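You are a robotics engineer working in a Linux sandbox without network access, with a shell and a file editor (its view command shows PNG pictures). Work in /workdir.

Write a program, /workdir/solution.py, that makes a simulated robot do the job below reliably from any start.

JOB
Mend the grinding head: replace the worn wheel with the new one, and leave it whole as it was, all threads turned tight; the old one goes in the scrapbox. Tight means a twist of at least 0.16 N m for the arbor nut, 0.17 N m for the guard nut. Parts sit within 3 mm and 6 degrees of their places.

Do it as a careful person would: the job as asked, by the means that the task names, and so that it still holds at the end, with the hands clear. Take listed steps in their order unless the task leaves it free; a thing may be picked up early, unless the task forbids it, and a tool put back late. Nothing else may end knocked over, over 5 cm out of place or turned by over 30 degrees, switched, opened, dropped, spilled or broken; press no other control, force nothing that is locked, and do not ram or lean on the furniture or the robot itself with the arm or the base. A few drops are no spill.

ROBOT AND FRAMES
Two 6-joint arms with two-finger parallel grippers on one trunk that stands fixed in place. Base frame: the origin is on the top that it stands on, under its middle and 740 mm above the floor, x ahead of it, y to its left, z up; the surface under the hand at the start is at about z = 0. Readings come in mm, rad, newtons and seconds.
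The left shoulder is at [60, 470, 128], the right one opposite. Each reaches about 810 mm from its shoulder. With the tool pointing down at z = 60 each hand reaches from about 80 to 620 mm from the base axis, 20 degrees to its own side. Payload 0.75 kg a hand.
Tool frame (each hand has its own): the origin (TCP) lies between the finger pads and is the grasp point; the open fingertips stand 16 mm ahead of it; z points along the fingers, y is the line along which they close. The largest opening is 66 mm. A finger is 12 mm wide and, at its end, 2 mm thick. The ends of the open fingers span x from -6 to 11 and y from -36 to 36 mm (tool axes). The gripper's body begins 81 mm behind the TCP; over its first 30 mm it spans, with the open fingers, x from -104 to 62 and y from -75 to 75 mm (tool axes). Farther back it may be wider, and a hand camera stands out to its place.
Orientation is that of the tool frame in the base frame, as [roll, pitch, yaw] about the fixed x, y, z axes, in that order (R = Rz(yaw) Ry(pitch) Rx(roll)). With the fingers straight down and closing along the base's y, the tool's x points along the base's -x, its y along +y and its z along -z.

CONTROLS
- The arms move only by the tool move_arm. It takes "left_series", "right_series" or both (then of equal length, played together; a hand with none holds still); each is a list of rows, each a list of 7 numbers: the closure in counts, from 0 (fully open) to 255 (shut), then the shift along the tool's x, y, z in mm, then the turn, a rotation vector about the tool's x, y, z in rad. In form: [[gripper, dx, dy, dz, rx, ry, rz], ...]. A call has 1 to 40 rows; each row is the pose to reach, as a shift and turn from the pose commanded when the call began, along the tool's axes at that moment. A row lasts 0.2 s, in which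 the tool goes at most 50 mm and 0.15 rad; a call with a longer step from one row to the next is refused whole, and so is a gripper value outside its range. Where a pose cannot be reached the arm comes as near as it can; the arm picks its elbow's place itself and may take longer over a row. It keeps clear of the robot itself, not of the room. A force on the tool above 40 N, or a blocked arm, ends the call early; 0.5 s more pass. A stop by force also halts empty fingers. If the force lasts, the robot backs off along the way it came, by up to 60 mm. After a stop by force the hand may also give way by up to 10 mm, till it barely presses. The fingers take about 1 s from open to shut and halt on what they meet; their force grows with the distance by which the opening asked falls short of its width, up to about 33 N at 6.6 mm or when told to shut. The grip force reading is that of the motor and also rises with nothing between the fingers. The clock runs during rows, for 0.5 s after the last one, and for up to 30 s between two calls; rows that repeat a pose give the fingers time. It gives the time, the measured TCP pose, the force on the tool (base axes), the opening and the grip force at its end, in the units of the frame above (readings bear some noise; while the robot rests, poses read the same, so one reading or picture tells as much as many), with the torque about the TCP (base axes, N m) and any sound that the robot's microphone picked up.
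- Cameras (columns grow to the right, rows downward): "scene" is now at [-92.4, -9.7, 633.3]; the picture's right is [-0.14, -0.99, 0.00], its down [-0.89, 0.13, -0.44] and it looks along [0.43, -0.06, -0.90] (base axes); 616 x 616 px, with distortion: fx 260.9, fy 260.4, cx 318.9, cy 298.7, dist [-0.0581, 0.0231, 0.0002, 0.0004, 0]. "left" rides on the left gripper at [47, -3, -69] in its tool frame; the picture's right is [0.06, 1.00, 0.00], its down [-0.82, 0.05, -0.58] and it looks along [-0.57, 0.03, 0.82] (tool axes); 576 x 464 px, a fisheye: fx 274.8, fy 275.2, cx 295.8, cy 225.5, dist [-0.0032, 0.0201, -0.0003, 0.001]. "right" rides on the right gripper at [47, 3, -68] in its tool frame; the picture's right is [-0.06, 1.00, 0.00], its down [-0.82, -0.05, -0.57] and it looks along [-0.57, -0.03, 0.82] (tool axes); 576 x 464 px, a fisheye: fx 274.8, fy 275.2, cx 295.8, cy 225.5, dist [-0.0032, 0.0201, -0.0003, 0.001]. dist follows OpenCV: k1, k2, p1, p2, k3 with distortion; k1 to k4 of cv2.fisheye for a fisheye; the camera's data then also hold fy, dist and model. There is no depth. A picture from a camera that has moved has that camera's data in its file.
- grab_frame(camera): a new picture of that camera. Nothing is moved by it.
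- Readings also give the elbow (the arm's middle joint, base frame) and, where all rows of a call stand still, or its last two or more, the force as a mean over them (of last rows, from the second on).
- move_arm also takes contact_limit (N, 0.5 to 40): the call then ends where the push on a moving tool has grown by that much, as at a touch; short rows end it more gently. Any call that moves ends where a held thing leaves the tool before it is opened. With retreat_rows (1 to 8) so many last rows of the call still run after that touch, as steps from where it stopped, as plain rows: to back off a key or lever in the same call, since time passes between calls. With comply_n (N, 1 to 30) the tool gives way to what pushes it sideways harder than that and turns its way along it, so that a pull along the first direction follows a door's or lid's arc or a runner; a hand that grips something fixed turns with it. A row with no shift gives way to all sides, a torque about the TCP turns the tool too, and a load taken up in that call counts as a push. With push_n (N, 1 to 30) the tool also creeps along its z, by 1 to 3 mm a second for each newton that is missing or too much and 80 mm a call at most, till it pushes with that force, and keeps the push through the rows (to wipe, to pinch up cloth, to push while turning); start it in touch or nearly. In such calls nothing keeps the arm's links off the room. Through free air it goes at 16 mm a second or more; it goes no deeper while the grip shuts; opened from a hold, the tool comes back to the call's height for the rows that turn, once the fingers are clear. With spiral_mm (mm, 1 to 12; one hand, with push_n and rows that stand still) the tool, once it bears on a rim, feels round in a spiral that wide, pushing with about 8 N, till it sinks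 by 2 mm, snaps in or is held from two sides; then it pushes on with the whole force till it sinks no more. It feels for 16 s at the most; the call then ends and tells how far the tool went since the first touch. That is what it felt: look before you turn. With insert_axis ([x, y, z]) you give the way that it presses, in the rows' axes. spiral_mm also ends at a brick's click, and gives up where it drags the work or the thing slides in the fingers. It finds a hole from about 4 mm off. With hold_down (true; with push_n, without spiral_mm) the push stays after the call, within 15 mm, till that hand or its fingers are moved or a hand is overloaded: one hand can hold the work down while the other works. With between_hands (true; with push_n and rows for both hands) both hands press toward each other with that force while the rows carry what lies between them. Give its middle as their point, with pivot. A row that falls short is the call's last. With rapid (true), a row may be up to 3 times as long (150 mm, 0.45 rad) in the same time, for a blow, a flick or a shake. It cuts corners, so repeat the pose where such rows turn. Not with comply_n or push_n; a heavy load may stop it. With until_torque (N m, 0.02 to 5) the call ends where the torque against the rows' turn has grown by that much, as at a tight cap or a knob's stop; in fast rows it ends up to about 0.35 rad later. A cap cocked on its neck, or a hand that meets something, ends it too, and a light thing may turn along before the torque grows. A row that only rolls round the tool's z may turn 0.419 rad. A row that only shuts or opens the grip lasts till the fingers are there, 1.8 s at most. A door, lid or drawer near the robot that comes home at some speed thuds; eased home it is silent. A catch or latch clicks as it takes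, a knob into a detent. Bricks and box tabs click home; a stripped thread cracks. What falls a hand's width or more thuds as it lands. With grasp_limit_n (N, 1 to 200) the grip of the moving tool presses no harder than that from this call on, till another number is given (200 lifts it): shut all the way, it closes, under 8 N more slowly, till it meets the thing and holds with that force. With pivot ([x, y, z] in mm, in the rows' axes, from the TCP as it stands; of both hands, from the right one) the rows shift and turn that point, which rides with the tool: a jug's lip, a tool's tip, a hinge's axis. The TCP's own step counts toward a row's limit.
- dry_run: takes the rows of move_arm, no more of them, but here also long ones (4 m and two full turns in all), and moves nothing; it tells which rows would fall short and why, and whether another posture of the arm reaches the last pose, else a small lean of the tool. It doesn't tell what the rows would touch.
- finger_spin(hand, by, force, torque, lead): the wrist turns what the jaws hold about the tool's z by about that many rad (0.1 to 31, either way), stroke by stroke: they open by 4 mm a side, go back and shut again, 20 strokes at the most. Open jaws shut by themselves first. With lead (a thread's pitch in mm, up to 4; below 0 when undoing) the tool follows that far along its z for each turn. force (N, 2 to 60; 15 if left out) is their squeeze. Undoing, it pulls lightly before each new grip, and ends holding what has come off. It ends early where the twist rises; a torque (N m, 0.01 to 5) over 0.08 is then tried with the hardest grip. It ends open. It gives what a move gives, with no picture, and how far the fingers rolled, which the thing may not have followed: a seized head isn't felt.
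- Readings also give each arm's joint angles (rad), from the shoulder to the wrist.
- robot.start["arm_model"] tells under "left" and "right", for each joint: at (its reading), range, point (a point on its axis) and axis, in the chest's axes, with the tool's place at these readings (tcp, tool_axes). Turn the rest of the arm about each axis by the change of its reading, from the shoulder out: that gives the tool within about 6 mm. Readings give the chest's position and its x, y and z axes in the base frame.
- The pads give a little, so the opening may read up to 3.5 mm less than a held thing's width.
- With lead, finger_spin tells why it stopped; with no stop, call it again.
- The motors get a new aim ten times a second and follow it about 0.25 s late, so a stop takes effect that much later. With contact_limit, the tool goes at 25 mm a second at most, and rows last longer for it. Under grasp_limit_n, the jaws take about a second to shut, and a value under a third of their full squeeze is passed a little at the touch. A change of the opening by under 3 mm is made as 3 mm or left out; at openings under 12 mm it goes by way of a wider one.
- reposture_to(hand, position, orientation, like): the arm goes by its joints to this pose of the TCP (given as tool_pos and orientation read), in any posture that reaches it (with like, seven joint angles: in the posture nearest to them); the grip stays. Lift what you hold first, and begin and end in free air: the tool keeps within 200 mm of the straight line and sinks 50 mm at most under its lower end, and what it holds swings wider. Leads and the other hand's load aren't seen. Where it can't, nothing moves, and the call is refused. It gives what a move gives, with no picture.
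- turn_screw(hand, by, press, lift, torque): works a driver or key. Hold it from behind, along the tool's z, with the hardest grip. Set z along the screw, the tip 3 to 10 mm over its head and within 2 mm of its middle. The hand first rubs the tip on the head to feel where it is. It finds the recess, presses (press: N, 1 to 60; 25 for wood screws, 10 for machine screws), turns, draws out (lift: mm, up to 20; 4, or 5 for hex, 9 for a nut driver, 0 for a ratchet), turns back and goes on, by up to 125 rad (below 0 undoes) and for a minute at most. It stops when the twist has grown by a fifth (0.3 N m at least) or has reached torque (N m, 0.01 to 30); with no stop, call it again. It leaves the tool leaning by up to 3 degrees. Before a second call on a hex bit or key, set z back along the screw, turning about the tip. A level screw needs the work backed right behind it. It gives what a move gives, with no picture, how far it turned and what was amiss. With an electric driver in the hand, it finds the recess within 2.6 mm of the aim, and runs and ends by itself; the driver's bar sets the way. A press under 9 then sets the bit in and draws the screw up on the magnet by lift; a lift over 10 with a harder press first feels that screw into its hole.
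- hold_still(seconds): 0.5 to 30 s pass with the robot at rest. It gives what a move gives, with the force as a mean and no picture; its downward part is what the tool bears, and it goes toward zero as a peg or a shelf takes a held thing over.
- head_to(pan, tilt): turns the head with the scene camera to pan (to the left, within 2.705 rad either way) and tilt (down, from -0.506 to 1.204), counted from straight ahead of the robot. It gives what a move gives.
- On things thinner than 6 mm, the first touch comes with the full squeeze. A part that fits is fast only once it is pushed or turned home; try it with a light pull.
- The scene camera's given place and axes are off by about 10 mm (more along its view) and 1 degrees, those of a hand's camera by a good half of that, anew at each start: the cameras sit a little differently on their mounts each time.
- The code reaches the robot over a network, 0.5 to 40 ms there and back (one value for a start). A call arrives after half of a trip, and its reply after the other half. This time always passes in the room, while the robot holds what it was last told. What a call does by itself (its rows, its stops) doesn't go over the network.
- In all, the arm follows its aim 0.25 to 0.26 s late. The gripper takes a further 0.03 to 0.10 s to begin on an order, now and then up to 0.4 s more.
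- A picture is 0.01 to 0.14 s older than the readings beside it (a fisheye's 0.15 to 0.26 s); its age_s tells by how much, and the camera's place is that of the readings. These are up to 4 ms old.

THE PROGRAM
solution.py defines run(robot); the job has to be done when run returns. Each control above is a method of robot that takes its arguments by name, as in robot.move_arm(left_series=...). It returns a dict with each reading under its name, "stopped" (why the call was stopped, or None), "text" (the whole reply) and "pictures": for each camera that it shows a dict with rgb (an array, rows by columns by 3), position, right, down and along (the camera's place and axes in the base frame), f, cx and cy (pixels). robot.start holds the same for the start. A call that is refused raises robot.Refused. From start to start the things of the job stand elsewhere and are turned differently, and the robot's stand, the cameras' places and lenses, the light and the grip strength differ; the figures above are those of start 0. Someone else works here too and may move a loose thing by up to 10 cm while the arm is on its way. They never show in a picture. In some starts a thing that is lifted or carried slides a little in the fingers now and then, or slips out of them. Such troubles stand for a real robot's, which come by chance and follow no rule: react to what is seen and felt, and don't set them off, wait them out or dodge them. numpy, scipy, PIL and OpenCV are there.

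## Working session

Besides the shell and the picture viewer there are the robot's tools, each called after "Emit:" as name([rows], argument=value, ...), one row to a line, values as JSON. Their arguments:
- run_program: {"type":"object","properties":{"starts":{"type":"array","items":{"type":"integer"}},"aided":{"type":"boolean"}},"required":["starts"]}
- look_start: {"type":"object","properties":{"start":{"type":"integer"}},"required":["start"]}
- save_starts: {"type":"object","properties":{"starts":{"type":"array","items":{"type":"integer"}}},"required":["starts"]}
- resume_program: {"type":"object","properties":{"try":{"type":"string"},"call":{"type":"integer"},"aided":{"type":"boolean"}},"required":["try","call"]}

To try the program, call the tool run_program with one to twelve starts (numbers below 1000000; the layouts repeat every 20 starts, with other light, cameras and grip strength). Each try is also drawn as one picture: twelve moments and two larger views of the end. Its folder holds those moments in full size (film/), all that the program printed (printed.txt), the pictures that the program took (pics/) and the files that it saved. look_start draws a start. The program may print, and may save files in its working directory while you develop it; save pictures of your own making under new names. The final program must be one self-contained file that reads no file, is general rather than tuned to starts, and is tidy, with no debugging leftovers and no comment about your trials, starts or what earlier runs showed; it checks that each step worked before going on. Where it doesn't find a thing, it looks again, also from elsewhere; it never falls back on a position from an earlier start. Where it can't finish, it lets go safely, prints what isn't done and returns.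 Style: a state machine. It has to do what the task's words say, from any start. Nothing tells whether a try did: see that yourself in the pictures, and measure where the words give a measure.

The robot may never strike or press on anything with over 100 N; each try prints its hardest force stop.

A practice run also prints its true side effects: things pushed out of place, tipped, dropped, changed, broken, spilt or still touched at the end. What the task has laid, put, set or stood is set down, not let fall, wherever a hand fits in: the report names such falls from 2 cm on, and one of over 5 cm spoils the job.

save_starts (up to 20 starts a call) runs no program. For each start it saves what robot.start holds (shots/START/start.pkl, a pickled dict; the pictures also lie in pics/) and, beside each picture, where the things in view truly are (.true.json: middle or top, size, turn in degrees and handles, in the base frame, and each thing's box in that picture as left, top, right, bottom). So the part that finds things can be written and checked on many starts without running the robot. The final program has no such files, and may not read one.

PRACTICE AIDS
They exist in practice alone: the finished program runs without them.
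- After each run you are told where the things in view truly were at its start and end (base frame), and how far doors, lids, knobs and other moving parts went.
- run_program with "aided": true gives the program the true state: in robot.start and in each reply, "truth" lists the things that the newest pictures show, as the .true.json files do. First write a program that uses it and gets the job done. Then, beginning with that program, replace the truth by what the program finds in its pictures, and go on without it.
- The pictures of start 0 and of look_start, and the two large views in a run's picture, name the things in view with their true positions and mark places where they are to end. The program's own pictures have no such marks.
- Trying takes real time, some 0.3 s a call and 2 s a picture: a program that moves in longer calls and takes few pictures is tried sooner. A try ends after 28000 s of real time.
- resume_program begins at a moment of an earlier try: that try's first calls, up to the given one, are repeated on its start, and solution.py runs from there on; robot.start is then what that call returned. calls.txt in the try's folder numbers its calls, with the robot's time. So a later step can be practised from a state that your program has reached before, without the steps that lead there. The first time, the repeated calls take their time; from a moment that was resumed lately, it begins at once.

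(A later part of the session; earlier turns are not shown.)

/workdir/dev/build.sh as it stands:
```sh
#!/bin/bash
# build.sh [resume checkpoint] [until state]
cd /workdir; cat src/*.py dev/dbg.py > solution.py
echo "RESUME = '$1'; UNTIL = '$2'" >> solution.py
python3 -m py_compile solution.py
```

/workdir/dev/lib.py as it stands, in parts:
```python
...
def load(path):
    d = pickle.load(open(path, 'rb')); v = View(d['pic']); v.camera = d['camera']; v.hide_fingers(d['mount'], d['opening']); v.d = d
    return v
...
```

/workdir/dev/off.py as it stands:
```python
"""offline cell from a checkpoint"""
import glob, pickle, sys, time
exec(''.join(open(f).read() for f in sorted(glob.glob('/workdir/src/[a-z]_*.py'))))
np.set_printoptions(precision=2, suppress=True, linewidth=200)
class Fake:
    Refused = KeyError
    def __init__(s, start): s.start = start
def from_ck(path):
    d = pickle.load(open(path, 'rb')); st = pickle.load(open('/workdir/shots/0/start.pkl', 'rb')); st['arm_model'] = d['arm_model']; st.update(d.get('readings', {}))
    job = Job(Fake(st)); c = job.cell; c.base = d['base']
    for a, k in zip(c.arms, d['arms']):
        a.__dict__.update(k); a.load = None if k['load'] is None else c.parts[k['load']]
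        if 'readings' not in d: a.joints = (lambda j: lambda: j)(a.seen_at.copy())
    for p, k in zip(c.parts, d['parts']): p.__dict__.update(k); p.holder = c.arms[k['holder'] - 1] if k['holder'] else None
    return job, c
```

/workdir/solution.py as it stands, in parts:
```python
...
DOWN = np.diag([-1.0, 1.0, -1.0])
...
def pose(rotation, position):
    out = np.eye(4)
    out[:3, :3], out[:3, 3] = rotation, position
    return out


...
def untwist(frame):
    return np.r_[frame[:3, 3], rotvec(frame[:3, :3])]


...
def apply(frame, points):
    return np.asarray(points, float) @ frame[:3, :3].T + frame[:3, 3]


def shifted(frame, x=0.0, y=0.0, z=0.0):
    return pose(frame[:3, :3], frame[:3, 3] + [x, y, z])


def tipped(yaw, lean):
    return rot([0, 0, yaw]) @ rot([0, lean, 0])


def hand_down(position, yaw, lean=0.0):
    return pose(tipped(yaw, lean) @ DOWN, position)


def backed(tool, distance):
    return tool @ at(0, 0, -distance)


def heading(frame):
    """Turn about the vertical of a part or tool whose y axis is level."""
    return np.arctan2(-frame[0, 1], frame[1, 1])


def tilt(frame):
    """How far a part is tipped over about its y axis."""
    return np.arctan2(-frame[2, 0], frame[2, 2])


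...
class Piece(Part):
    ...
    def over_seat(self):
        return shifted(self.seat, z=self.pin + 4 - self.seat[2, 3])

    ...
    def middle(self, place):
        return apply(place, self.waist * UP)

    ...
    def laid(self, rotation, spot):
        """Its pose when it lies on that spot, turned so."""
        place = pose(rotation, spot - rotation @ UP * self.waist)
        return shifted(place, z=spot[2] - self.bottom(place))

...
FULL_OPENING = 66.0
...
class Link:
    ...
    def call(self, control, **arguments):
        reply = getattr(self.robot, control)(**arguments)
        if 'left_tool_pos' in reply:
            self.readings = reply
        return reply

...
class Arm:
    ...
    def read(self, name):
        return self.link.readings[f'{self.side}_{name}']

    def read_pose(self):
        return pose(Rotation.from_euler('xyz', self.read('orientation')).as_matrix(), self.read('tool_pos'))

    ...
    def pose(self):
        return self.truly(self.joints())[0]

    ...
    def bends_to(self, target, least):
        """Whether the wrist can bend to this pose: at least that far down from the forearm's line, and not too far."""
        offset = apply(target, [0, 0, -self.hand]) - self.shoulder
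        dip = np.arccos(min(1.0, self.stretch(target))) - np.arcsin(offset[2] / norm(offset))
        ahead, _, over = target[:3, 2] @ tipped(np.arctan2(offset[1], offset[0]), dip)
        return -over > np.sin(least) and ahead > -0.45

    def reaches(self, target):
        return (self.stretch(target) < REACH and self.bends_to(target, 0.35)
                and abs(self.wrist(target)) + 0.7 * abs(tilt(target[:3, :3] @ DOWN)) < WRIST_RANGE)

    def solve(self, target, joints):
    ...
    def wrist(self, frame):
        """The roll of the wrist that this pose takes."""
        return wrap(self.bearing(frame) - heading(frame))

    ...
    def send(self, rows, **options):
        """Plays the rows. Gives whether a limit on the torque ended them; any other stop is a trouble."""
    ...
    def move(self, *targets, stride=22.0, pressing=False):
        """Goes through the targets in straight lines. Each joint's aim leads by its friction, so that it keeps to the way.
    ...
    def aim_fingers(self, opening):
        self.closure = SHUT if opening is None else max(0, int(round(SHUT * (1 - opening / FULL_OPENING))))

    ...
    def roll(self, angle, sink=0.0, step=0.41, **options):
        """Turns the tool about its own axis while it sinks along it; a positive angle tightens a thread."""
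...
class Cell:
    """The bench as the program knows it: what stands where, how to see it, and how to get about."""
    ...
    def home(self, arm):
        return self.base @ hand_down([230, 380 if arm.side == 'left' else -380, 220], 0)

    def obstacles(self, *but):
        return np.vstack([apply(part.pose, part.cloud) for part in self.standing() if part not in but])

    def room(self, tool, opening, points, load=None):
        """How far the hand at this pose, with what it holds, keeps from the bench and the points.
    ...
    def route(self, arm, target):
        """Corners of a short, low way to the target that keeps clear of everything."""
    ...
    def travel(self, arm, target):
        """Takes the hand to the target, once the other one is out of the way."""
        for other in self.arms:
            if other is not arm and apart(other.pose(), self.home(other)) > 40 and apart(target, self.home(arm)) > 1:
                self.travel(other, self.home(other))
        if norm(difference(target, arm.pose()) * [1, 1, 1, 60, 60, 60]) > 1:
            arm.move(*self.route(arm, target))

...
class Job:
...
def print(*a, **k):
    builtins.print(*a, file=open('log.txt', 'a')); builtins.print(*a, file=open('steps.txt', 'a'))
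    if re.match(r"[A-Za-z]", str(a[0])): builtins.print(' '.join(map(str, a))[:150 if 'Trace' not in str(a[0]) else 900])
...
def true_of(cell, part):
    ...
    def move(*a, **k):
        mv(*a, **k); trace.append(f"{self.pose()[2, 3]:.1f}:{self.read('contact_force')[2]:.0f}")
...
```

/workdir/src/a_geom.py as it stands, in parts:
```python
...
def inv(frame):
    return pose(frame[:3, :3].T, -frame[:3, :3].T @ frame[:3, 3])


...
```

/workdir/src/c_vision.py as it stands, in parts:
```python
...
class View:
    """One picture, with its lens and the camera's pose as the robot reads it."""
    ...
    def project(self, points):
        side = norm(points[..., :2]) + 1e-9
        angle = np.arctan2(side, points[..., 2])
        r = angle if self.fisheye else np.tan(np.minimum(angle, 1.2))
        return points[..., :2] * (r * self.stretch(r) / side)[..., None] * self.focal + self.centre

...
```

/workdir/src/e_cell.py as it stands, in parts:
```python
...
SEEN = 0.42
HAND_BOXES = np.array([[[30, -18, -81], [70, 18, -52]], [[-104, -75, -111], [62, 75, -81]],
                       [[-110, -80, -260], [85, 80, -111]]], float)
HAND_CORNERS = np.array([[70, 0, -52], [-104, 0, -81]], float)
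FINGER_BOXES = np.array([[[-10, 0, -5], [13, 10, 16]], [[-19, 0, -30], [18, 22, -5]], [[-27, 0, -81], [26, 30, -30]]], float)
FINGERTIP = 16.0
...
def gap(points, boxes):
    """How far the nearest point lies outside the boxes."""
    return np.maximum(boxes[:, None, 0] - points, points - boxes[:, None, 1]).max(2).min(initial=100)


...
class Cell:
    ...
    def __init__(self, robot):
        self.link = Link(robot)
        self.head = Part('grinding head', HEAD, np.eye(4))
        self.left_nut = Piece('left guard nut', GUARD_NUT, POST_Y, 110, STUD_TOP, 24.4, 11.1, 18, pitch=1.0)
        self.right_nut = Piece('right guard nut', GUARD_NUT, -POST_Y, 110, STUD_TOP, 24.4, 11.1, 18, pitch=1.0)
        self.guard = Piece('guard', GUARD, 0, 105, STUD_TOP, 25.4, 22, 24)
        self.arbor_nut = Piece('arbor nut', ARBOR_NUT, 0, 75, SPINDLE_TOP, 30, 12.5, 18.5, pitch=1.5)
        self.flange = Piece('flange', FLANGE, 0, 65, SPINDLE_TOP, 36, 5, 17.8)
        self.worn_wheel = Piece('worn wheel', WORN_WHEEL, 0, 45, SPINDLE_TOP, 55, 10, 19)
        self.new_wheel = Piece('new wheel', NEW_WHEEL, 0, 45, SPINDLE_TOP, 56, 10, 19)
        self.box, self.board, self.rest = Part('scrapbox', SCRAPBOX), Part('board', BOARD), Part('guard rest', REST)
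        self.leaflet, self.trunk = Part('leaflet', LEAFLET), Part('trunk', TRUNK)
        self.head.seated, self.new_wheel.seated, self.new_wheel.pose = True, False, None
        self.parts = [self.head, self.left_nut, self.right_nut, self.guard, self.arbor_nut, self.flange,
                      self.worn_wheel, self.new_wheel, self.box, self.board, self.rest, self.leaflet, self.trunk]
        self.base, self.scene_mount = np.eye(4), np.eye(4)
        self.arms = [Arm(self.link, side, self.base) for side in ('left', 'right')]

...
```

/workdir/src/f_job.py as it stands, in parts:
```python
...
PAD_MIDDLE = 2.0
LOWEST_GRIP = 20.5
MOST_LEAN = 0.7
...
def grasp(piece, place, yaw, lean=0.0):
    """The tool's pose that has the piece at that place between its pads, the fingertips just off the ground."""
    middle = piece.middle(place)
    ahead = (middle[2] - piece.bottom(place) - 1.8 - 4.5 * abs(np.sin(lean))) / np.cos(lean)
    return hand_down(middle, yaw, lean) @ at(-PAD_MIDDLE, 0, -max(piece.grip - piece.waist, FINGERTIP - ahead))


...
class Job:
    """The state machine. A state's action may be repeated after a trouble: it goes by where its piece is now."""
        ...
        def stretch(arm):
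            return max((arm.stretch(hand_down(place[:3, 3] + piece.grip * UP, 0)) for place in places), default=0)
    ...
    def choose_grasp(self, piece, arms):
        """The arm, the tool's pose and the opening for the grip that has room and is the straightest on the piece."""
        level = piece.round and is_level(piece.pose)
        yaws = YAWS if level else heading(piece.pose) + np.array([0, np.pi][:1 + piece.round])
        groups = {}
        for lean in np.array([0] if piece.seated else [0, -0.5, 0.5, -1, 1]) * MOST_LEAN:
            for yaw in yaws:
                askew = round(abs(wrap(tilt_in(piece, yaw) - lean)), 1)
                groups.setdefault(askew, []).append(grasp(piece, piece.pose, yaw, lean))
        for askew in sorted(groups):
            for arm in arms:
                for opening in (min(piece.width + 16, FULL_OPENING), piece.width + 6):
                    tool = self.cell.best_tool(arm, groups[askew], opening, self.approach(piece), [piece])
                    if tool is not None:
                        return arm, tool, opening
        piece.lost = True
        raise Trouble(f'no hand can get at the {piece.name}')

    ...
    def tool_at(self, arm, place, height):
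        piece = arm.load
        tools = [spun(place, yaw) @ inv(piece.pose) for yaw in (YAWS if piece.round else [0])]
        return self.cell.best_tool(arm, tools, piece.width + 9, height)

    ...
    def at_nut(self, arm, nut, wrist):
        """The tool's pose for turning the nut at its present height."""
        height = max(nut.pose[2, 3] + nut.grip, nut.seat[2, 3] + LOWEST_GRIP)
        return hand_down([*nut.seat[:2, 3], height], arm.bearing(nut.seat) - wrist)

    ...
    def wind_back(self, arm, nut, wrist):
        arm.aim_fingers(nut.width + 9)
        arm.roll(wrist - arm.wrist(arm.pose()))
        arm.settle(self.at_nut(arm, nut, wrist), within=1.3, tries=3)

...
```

```bash
cd /workdir; python3 - <<'E'
f='src/f_job.py'; s=open(f).read()
s=s.replace("np.array([0] if piece.seated else [0, -0.5, 0.5, -1, 1])","np.array([0, -0.5, 0.5, -1, 1] if piece.round and not piece.seated else [0])")
open(f,'w').write(s)
E
cat > dev/x8.py <<'E'

# drop practice: DROPS = {state: count}; the piece is let fall on purpose near the head, and has to be got back
_take = Job.take; DONE = set(); RNG = []
def drop(job, arm, piece):
    cell = job.cell
    if not RNG: RNG.append(np.random.default_rng(int(abs(cell.base[0, 3] * 1e4)) % 100000))
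    rng = RNG[0]
    for _ in range(300):
        angle, far = rng.uniform(0, 2 * np.pi), rng.uniform(piece.width / 2 + 12, 120)
        if np.cos(angle) > 0.3: continue
        place = shifted(piece.over_seat(), far * np.cos(angle), far * np.sin(angle), 3)
        tool = job.tool_at(arm, place, 1)
        if tool is not None and cell.room(shifted(tool, z=-15), 40, cell.obstacles(), piece) > 2: break
    cell.travel(arm, tool)
    piece.pose, piece.holder, piece.lost, arm.load = arm.pose() @ piece.pose, None, True, None
    arm.aim_fingers(FULL_OPENING)
    arm.send([[0, 0, 0, 0, 0, 0, 0]] + [[0, 3 * k * rng.choice([-1, 1]) * 0, 0, 0, 0, 0, 0] for k in range(3)])
    print(f'DROP {piece.name} at {piece.pose[:3, 3]} c{CALLS[0]}')
def take(self, piece, *goals):
    arm = _take(self, piece, *goals)
    while DROPS.get(piece.name, 0) > 0:
        DROPS[piece.name] -= 1
        drop(self, arm, piece); c = CALLS[0]
        arm = _take(self, piece, *goals)
        print(f'GOT {piece.name} in {CALLS[0] - c}{true_of(self.cell, piece)}')
    return arm
Job.take = take
_examine = Cell.examine
def examine(self, piece):
    ok = _examine(self, piece)
    print(f'Examined {ok} {piece.middle(piece.pose)} h{np.degrees(heading(piece.pose)):.0f} t{np.degrees(tilt(piece.pose)):.0f}{true_of(self, piece)}'); return ok
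Cell.examine = examine
_choose = Job.choose_grasp
def choose_grasp(self, piece, arms):
    arm, tool, opening = _choose(self, piece, arms)
    print(f'  grasp {arm.side} h{np.degrees(heading(tool)):.0f} lean{np.degrees(tilt(tool[:3, :3] @ DOWN)):.0f} w{arm.wrist(tool):.1f} o{opening}'); return arm, tool, opening
Job.choose_grasp = choose_grasp
E
cat > dev/x9.py <<'E'

_survey = Cell.survey
def survey(self):
    _survey(self); arm = self.arms[1]
    for row in (np.pi - 0.01, np.pi - 1e-3, np.pi - 2e-4, np.pi, np.pi + 2e-4):
        arm.roll(2.7 - arm.wrist(arm.pose())); before = arm.pose()
        rows = [[0, 0, 0, 0, 0, 0, -row * k / 8] for k in range(11)]
        r = self.link.call('move_arm', right_series=rows)
        print('Pi test', row - np.pi, r['stopped'], arm.pose()[:3, 3] - before[:3, 3], arm.wrist(arm.pose()), r['t'])
Cell.survey = survey
E
bash dev/build.sh "" "right guard nut off"; cat dev/x8.py dev/x9.py >> solution.py; echo "DROPS={'left guard nut':2}" >> solution.py
cat > dev/t9.py <<'E'
exec(open('/workdir/dev/off.py').read())
job,c=from_ck('runs/019_start18/ck63.pkl')
a=c.arms[0]; rng=np.random.default_rng(0)
for k in range(14):
    T=hand_down([rng.uniform(-130,100),rng.uniform(0,250),20],rng.uniform(-3,3),rng.choice([-.7,.7]))
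    off = apply(T,[0,0,-a.hand])-a.shoulder
    try: j=a.solve(T,np.array([np.arctan2(off[1],off[0]),0.3,1.0,0,1.2,a.wrist(T)]))
    except Trouble: j=None
    print(a.reaches(T), a.bends_to(T,.35), round(a.stretch(T),2), round(a.wrist(T),2), j)
n=c.left_nut; n.pose=n.laid(tipped(0,np.pi),np.array([-69.8,38.9,0]))
t=time.time(); arm,tool,o=job.choose_grasp(n,c.arms); print(arm.side,untwist(tool)[:3],heading(tool),tilt(tool[:3,:3]@DOWN),o,time.time()-t)
t=time.time(); print([w[:3,3] for w in c.route(arm,backed(tool,36))],time.time()-t)
E
python3 dev/t9.py
```

```text
True True 0.78 1.68 [0.78 0.6  1.57 0.73 1.31 4.08]
True True 0.56 -1.38 [ 1.1   0.27  2.16 -0.75  1.02  2.34]
False True 0.85 2.73 [0.82 0.72 1.33 0.27 1.73 3.45]
True True 0.48 1.48 [-4.52  0.17  2.34 -0.58  1.12 -0.56]
False False 0.99 3.04 [1.02 1.12 0.55 0.13 2.14 3.26]
True True 0.64 1.62 [-1.61 -2.53  1.95  2.03  2.38  4.06]
True True 0.64 -2.15 [ 1.53  0.39  1.96 -0.37  1.35  2.67]
False False 0.29 2.46 [ 1.41 -0.12  2.75 -1.26  0.64  5.5 ]
True True 0.54 -2.06 [0.54 0.25 2.2  1.06 0.85 0.98]
True True 0.49 -1.4 [-4.62  0.18  2.32 -0.73  1.01 -3.86]
False True 0.79 2.75 [1.07 0.62 1.52 0.25 1.64 3.41]
True True 0.78 -0.07 [1.1  0.61 1.56 0.1  1.65 0.07]
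False False 0.51 -0.43 [ 1.23  0.21  2.27 -1.35  0.35  1.92]
True True 0.62 1.29 [ 1.52  0.37  2.   -0.52  1.26  5.67]Traceback (most recent call last):
  File "/workdir/dev/t9.py", line 11, in <module>
    t=time.time(); arm,tool,o=job.choose_grasp(n,c.arms); print(arm.side,untwist(tool)[:3],heading(tool),tilt(tool[:3,:3]@DOWN),o,time.time()-t)
                              ~~~~~~~~~~~~~~~~^^^^^^^^^^
  File "<string>", line 1415, in choose_grasp
Trouble: no hand can get at the left guard nut
```

```bash
cd /workdir; cat > dev/t9.py <<'E'
exec(open('/workdir/dev/off.py').read())
job,c=from_ck('runs/019_start18/ck63.pkl')
a=c.arms[0]
n=c.left_nut; n.pose=n.laid(tipped(0,np.pi),np.array([-69.8,38.9,0]))
P=c.obstacles(n)
for lean in (-.7,-.35,0,.35,.7):
  for yaw in (0,np.pi):
    T=grasp(n,n.pose,yaw,lean)
    local=apply(inv(T),P); higher=P[:,2]>backed(T,-16)[2,3]-.5
    f=FINGER_BOXES+[0,20,0]; f=np.vstack([f,np.sort(f*[1,-1,1],1)])
    print(lean,round(yaw,1),T[:3,3],T[:3,2],a.reaches(T),round(a.wrist(T),1),[round(c.room(x,40,P),1) for x in (shifted(T,z=2.5),shifted(T,z=18),shifted(T,z=36),backed(T,36))],np.array([gap(local,b[None]) for b in HAND_BOXES]),np.array([gap(local[higher],b[None]) for b in f]))
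E
python3 dev/t9.py
```

```text
-0.7 0 [-78.15  38.9   18.22] [ 0.64  0.   -0.76] True -1.3 [np.float64(-26.2), np.float64(-16.2), np.float64(-4.6), np.float64(-23.6)] [ 33.11  25.6  -27.77] [ 5.32 23.82 41.35  4.53 23.82 32.22]
-0.7 3.1 [-61.45  38.9   18.22] [-0.64  0.   -0.76] True 1.9 [np.float64(-23.2), np.float64(-15.0), np.float64(-14.6), np.float64(-14.9)] [ -9.34 -14.87 -25.09] [ -2.98  -2.3  -13.88  -1.58  -1.14 -12.3 ]
-0.35 0 [-72.73  38.9   19.06] [ 0.34  0.   -0.94] True -1.3 [np.float64(-4.6), np.float64(9.9), np.float64(18.3), np.float64(29.0)] [51.07 -5.97 23.04] [ 3.12 16.35 34.45  2.76 16.35 24.51]
-0.35 3.1 [-66.87  38.9   19.06] [-0.34  0.   -0.94] True 1.9 [np.float64(-22.5), np.float64(-14.9), np.float64(-14.9), np.float64(-14.9)] [-13.62 -14.79 -24.83] [ 0.65  3.06 -4.6   0.65  3.06  5.32]
0 0 [-67.8  38.9  17.8] [ 0.  0. -1.] True -1.3 [np.float64(-14.2), np.float64(-13.8), np.float64(-0.9), np.float64(-0.9)] [ 54.4  -13.53  -6.5 ] [ 3.5  7.4 22.7  3.3  9.1  3.4]
0 3.1 [-71.8  38.9  17.8] [ 0.  0. -1.] True 1.8 [np.float64(-6.1), np.float64(-14.4), np.float64(-4.2), np.float64(-4.2)] [ 1.8 -6.2 -6.5] [ 4.3  9.1  4.1  4.5  7.4 24.9]
0.35 0 [-63.12  38.9   17.69] [-0.34  0.   -0.94] True -1.3 [np.float64(-22.5), np.float64(-14.9), np.float64(-14.9), np.float64(-14.9)] [ 20.18 -14.98 -24.83] [-0.35  2.8   1.82 -0.35  3.06 -9.6 ]
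0.35 3.1 [-76.48  38.9   17.69] [ 0.34 -0.   -0.94] True 1.8 [np.float64(-1.8), np.float64(1.3), np.float64(15.2), np.float64(6.4)] [-0.94 10.91  2.81] [ 3.76 16.35 29.51  4.12 16.35 34.45]
0.7 0 [-58.39  38.9   15.65] [-0.64  0.   -0.76] True -1.3 [np.float64(-23.2), np.float64(-15.0), np.float64(-14.6), np.float64(-14.9)] [  1.03 -14.87 -25.09] [ -1.58  -2.75 -14.9   -2.98  -4.73 -14.9 ]
0.7 3.1 [-81.21  38.9   15.65] [ 0.64 -0.   -0.76] True 1.8 [np.float64(-50.1), np.float64(-42.3), np.float64(-30.8), np.float64(-36.5)] [ 16.6   -0.15 -51.61] [ 5.53 23.82 32.22  6.32 23.82 43.33]
```

```bash
cd /workdir; python3 - <<'E'
import cv2,numpy as np
a=cv2.imread('runs/019_start6/film/04_222s.png'); b=cv2.imread('runs/019_start6/film/09_1044s.png'); print(a.shape)
im=np.hstack([a,b]); cv2.imwrite('view/a.jpg',cv2.resize(im,None,fx=1200/im.shape[1],fy=1200/im.shape[1],interpolation=cv2.INTER_AREA))
E
```

```text
(400, 640, 3)
```

View /workdir/view/a.jpg

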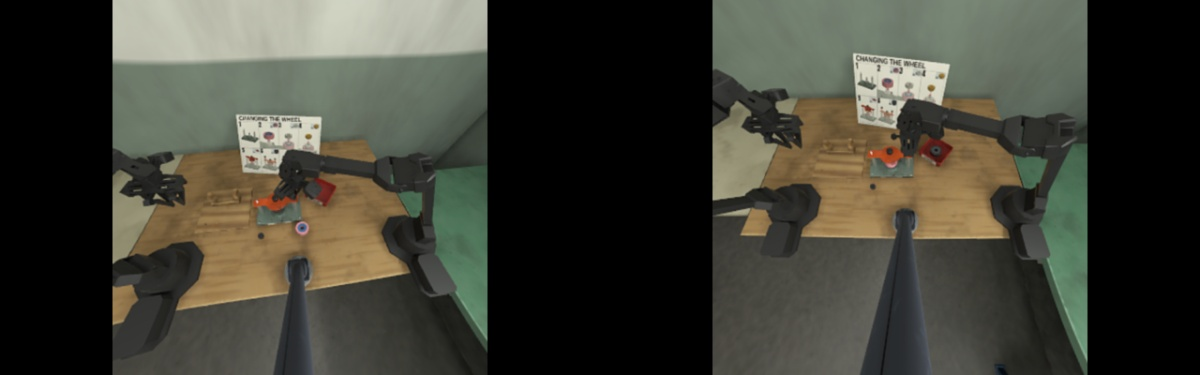

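```bash
cd /workdir; cat > dev/t10.py <<'E'
exec(open('/workdir/dev/off.py').read())
import json
st=pickle.load(open('shots/0/start.pkl','rb'))
v=View(st['pictures']['scene']); im=st['pictures']['scene']['rgb'][...,::-1].copy()
s=4; im=cv2.resize((255*(im/255.)**0.55).astype(np.uint8),None,fx=s,fy=s,interpolation=cv2.INTER_CUBIC)
outs=[]
for side in ('left','right'):
    T=pose(Rotation.from_euler('xyz',st[side+'_orientation']).as_matrix(),st[side+'_tool_pos'])
    for b,col in zip(HAND_BOXES,((0,255,255),(0,255,0),(0,0,255))):
        C=np.array([[b[i,0],b[j,1],b[k,2]] for i in (0,1) for j in (0,1) for k in (0,1)])
        for i in range(8):
            for m in (1,2,4):
                if not i&m:
                    p=v.project(apply(inv(v.camera)@T,np.linspace(C[i],C[i|m],6)))*s
                    cv2.polylines(im,[p.astype(np.int32)],False,col,1)
cv2.imwrite('view/a.jpg',cv2.resize(im[0:1300,300:1900],None,fx=.62,fy=.62,interpolation=cv2.INTER_AREA))
E
python3 dev/t10.py
```

```text
(no output)
```

View /workdir/view/a.jpg

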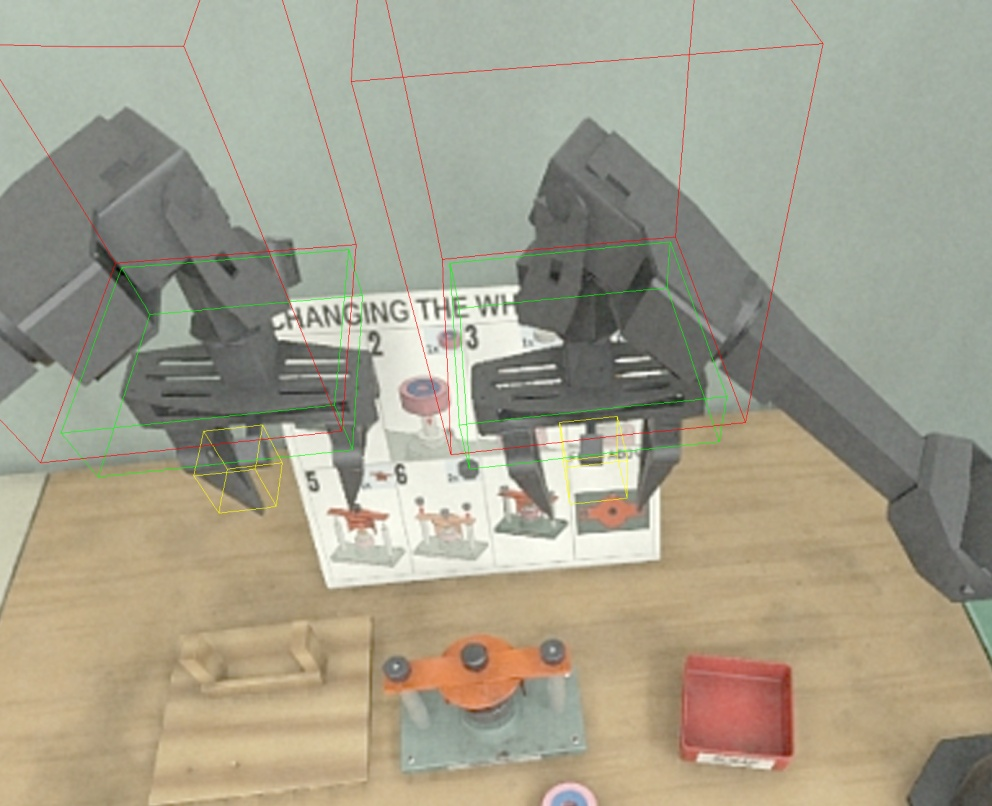

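```bash
cd /workdir; cat src/*.py > solution.py; cat >> solution.py <<'E'

import pickle
def run(robot):
    cell = Cell(robot); l, r = cell.arms
    l.move(hand_down([330, 130, 250], np.pi / 2 - 0.2)); r.move(hand_down([300, -160, 250], -np.pi / 2))
    reply = robot.grab_frame(camera='scene')
    pickle.dump(dict(pic=reply['pictures']['scene'], poses=[a.read_pose() for a in cell.arms]), open('side.pkl', 'wb'))
    arm = r; arm.move(cell.home(r))
    for row in (np.pi - 0.01, np.pi - 1e-3, np.pi - 2e-4, np.pi - 2e-5, np.pi, np.pi + 2e-4):
        arm.roll(2.7 - arm.wrist(arm.pose())); before = arm.pose(); t = cell.link.readings['t']
        rows = [[0, 0, 0, 0, 0, 0, -row * k / 8] for k in range(10)]
        reply = cell.link.call('move_arm', right_series=rows)
        print('Pi test', round(row - np.pi, 5), reply['stopped'], np.round(arm.pose()[:3, 3] - before[:3, 3], 1), round(arm.wrist(arm.pose()), 2), round(reply['t'] - t, 1))
E
```

```text
(no output)
```

Emit:
run_program(starts=[0], aided=true)

```text
start 0: the program ran to its end; ended at 42 s after 16 calls; force stops 0; side effects: none; picture: runs/020_start0/film.png
truly, at the start (base frame, mm): wheel guard middle [255.0, 65.0, 90.0], turned -90.0 degrees; new wheel middle [133.0, -8.0, 10.0], turned 102.0 degrees; guard nut middle [255.0, 139.0, 118.0], turned -90.0 degrees; guard nut middle [255.0, -9.0, 118.0], turned -90.0 degrees; worn wheel middle [255.0, 65.0, 55.0], turned -90.0 degrees; scrapbox top [221.0, -203.0, 4.0], turned -104.0 degrees; guard rest middle [341.0, 315.0, 42.0], turned -90.0 degrees; guard board middle [305.0, 315.0, 9.0], turned -90.0 degrees; scrapbox middle [221.0, -203.0, 18.0], turned -104.0 degrees; wheel change leaflet middle [560.0, 46.0, 133.0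], turned -91.0 degrees
truly, at the end (base frame, mm): wheel guard middle [255.0, 65.0, 90.0], turned -90.0 degrees; new wheel middle [133.0, -8.0, 10.0], turned 102.0 degrees; outer flange middle [255.0, 65.0, 70.0], turned -90.0 degrees; guard nut middle [255.0, 139.0, 118.0], turned -90.0 degrees; guard nut middle [255.0, -9.0, 118.0], turned -90.0 degrees; worn wheel middle [255.0, 65.0, 55.0], turned -90.0 degrees; scrapbox top [221.0, -203.0, 4.0], turned -104.0 degrees; scrapbox middle [221.0, -203.0, 18.0], turned -104.0 degrees; guard rest middle [341.0, 315.0, 42.0], turned -90.0 degrees; wheel change leaflet middle [560.0, 46.0, 133.0], turned -91.0 degrees; guard board middle [305.0, 315.0, 9.0], turned -90.0 degrees
Pi test -0.01 None [-0.4  0.3 -0.3] -0.82 2.6
Pi test -0.001 None [-0.1  0.1 -0.1] -0.83 2.5
Pi test -0.0002 None [ 0.1 -0.3  0.1] -0.83 2.5
Pi test -2e-05 None [-0.   0.3  0.2] -0.84 2.7
Pi test 0.0 None [-1.   0.2  0.1] -0.83 2.5
Pi test 0.0002 None [0.  0.1 0. ] -0.84 2.5
```

```bash
cd /workdir; cat > dev/t10.py <<'E'
exec(open('/workdir/dev/off.py').read())
d=pickle.load(open('runs/020_start0/side.pkl','rb'))
v=View(d['pic']); im=d['pic']['rgb'][...,::-1].copy()
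s=4; im=cv2.resize((255*(im/255.)**0.55).astype(np.uint8),None,fx=s,fy=s,interpolation=cv2.INTER_CUBIC)
for T in d['poses']:
    for x in range(-120,101,20):
        for z in range(-260,21,20):
            p=v.project(apply(inv(v.camera)@T,[x,0,z]))*s
            cv2.circle(im,tuple(int(c) for c in p),4 if x%100==0 and z%100==0 else 2,(0,0,255) if x==0 else (0,255,255) if x>0 else (0,255,0),-1)
cv2.imwrite('view/a.jpg',cv2.resize(im[100:1100,400:2100],None,fx=.62,fy=.62,interpolation=cv2.INTER_AREA))
E
python3 dev/t10.py
```

```text
(no output)
```

View /workdir/view/a.jpg

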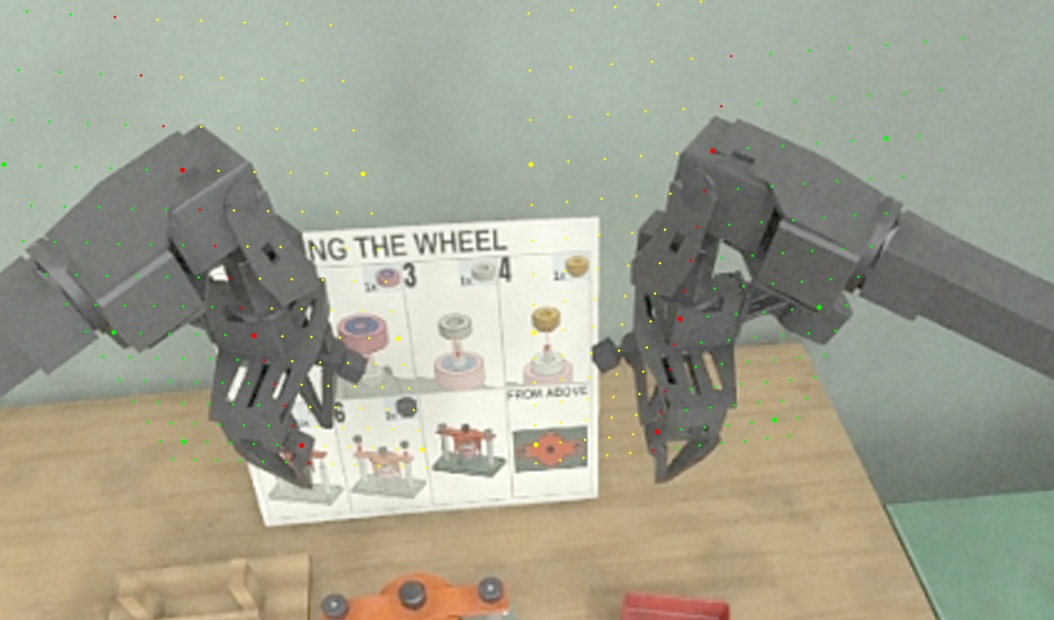

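```bash
cd /workdir; python3 - <<'E'
def sub(f, a, b):
    s=open(f).read(); assert s.count(a)>=1, (f,a); open(f,'w').write(s.replace(a,b))
C='src/e_cell.py'; J='src/f_job.py'
sub(C,'''HAND_BOXES = np.array([[[30, -18, -81], [70, 18, -52]], [[-104, -75, -111], [62, 75, -81]],
                       [[-110, -80, -260], [85, 80, -111]]], float)
HAND_CORNERS = np.array([[70, 0, -52], [-104, 0, -81]], float)
''','''HAND_BOXES = np.array([[[30, -18, -111], [66, 18, -54]], [[-50, -76, -125], [35, 76, -81]],
                       [[-106, -40, -111], [-50, 40, -81]], [[-125, -40, -135], [-50, 40, -111]],
                       [[-50, -50, -245], [50, 50, -125]]], float)
HAND_CORNERS = np.array([[66, 0, -54], [-106, 0, -81], [-125, 0, -111]], float)
''')
sub(C,'24.4, 11.1, 18,','24.4, 11.1, 19,'); sub(C,'30, 12.5, 18.5,','30, 12.5, 19.5,')
sub(J,'LOWEST_GRIP = 20.5','LOWEST_GRIP = 21.5')
sub(J,'np.array([0, -0.5, 0.5, -1, 1] if piece.round and not piece.seated else [0]) * MOST_LEAN','np.linspace(-MOST_LEAN, MOST_LEAN, 9) if piece.round and not piece.seated else [0]')
sub(J,'''        arm.aim_fingers(nut.width + 9)
        arm.roll(wrist - arm.wrist(arm.pose()))
''','''        """Turns the open fingers back for the next stroke, with their tips clear of what lies under the nut."""
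        arm.aim_fingers(nut.width + 9)
        level = self.at_nut(arm, nut, arm.wrist(arm.pose()))
        if arm.pose()[2, 3] < nut.seat[2, 3] + LOWEST_GRIP - 0.5:
            arm.move(level)
        arm.roll(wrist - arm.wrist(arm.pose()))
''')
E
sed -i 's/^for lean in.*/t=time.time(); arm,tool,o=job.choose_grasp(n,c.arms); print(arm.side,untwist(tool)[:3],heading(tool),tilt(tool[:3,:3]@DOWN),o,time.time()-t); t=time.time(); print([w[:3,3] for w in c.route(arm,backed(tool,36))],time.time()-t)\nfor lean in ():/' dev/t9.py; python3 dev/t9.py
bash dev/build.sh "" "right guard nut off"; cat dev/x8.py >> solution.py; echo "DROPS={'left guard nut':2}" >> solution.py
```

```text
left [-78.15  38.9   18.22] -0.0 -0.7 40.4 0.5743405818939209
[array([-101.34,   38.9 ,  181.46]), array([-101.34,   38.9 ,   45.76])] 0.18870902061462402
```

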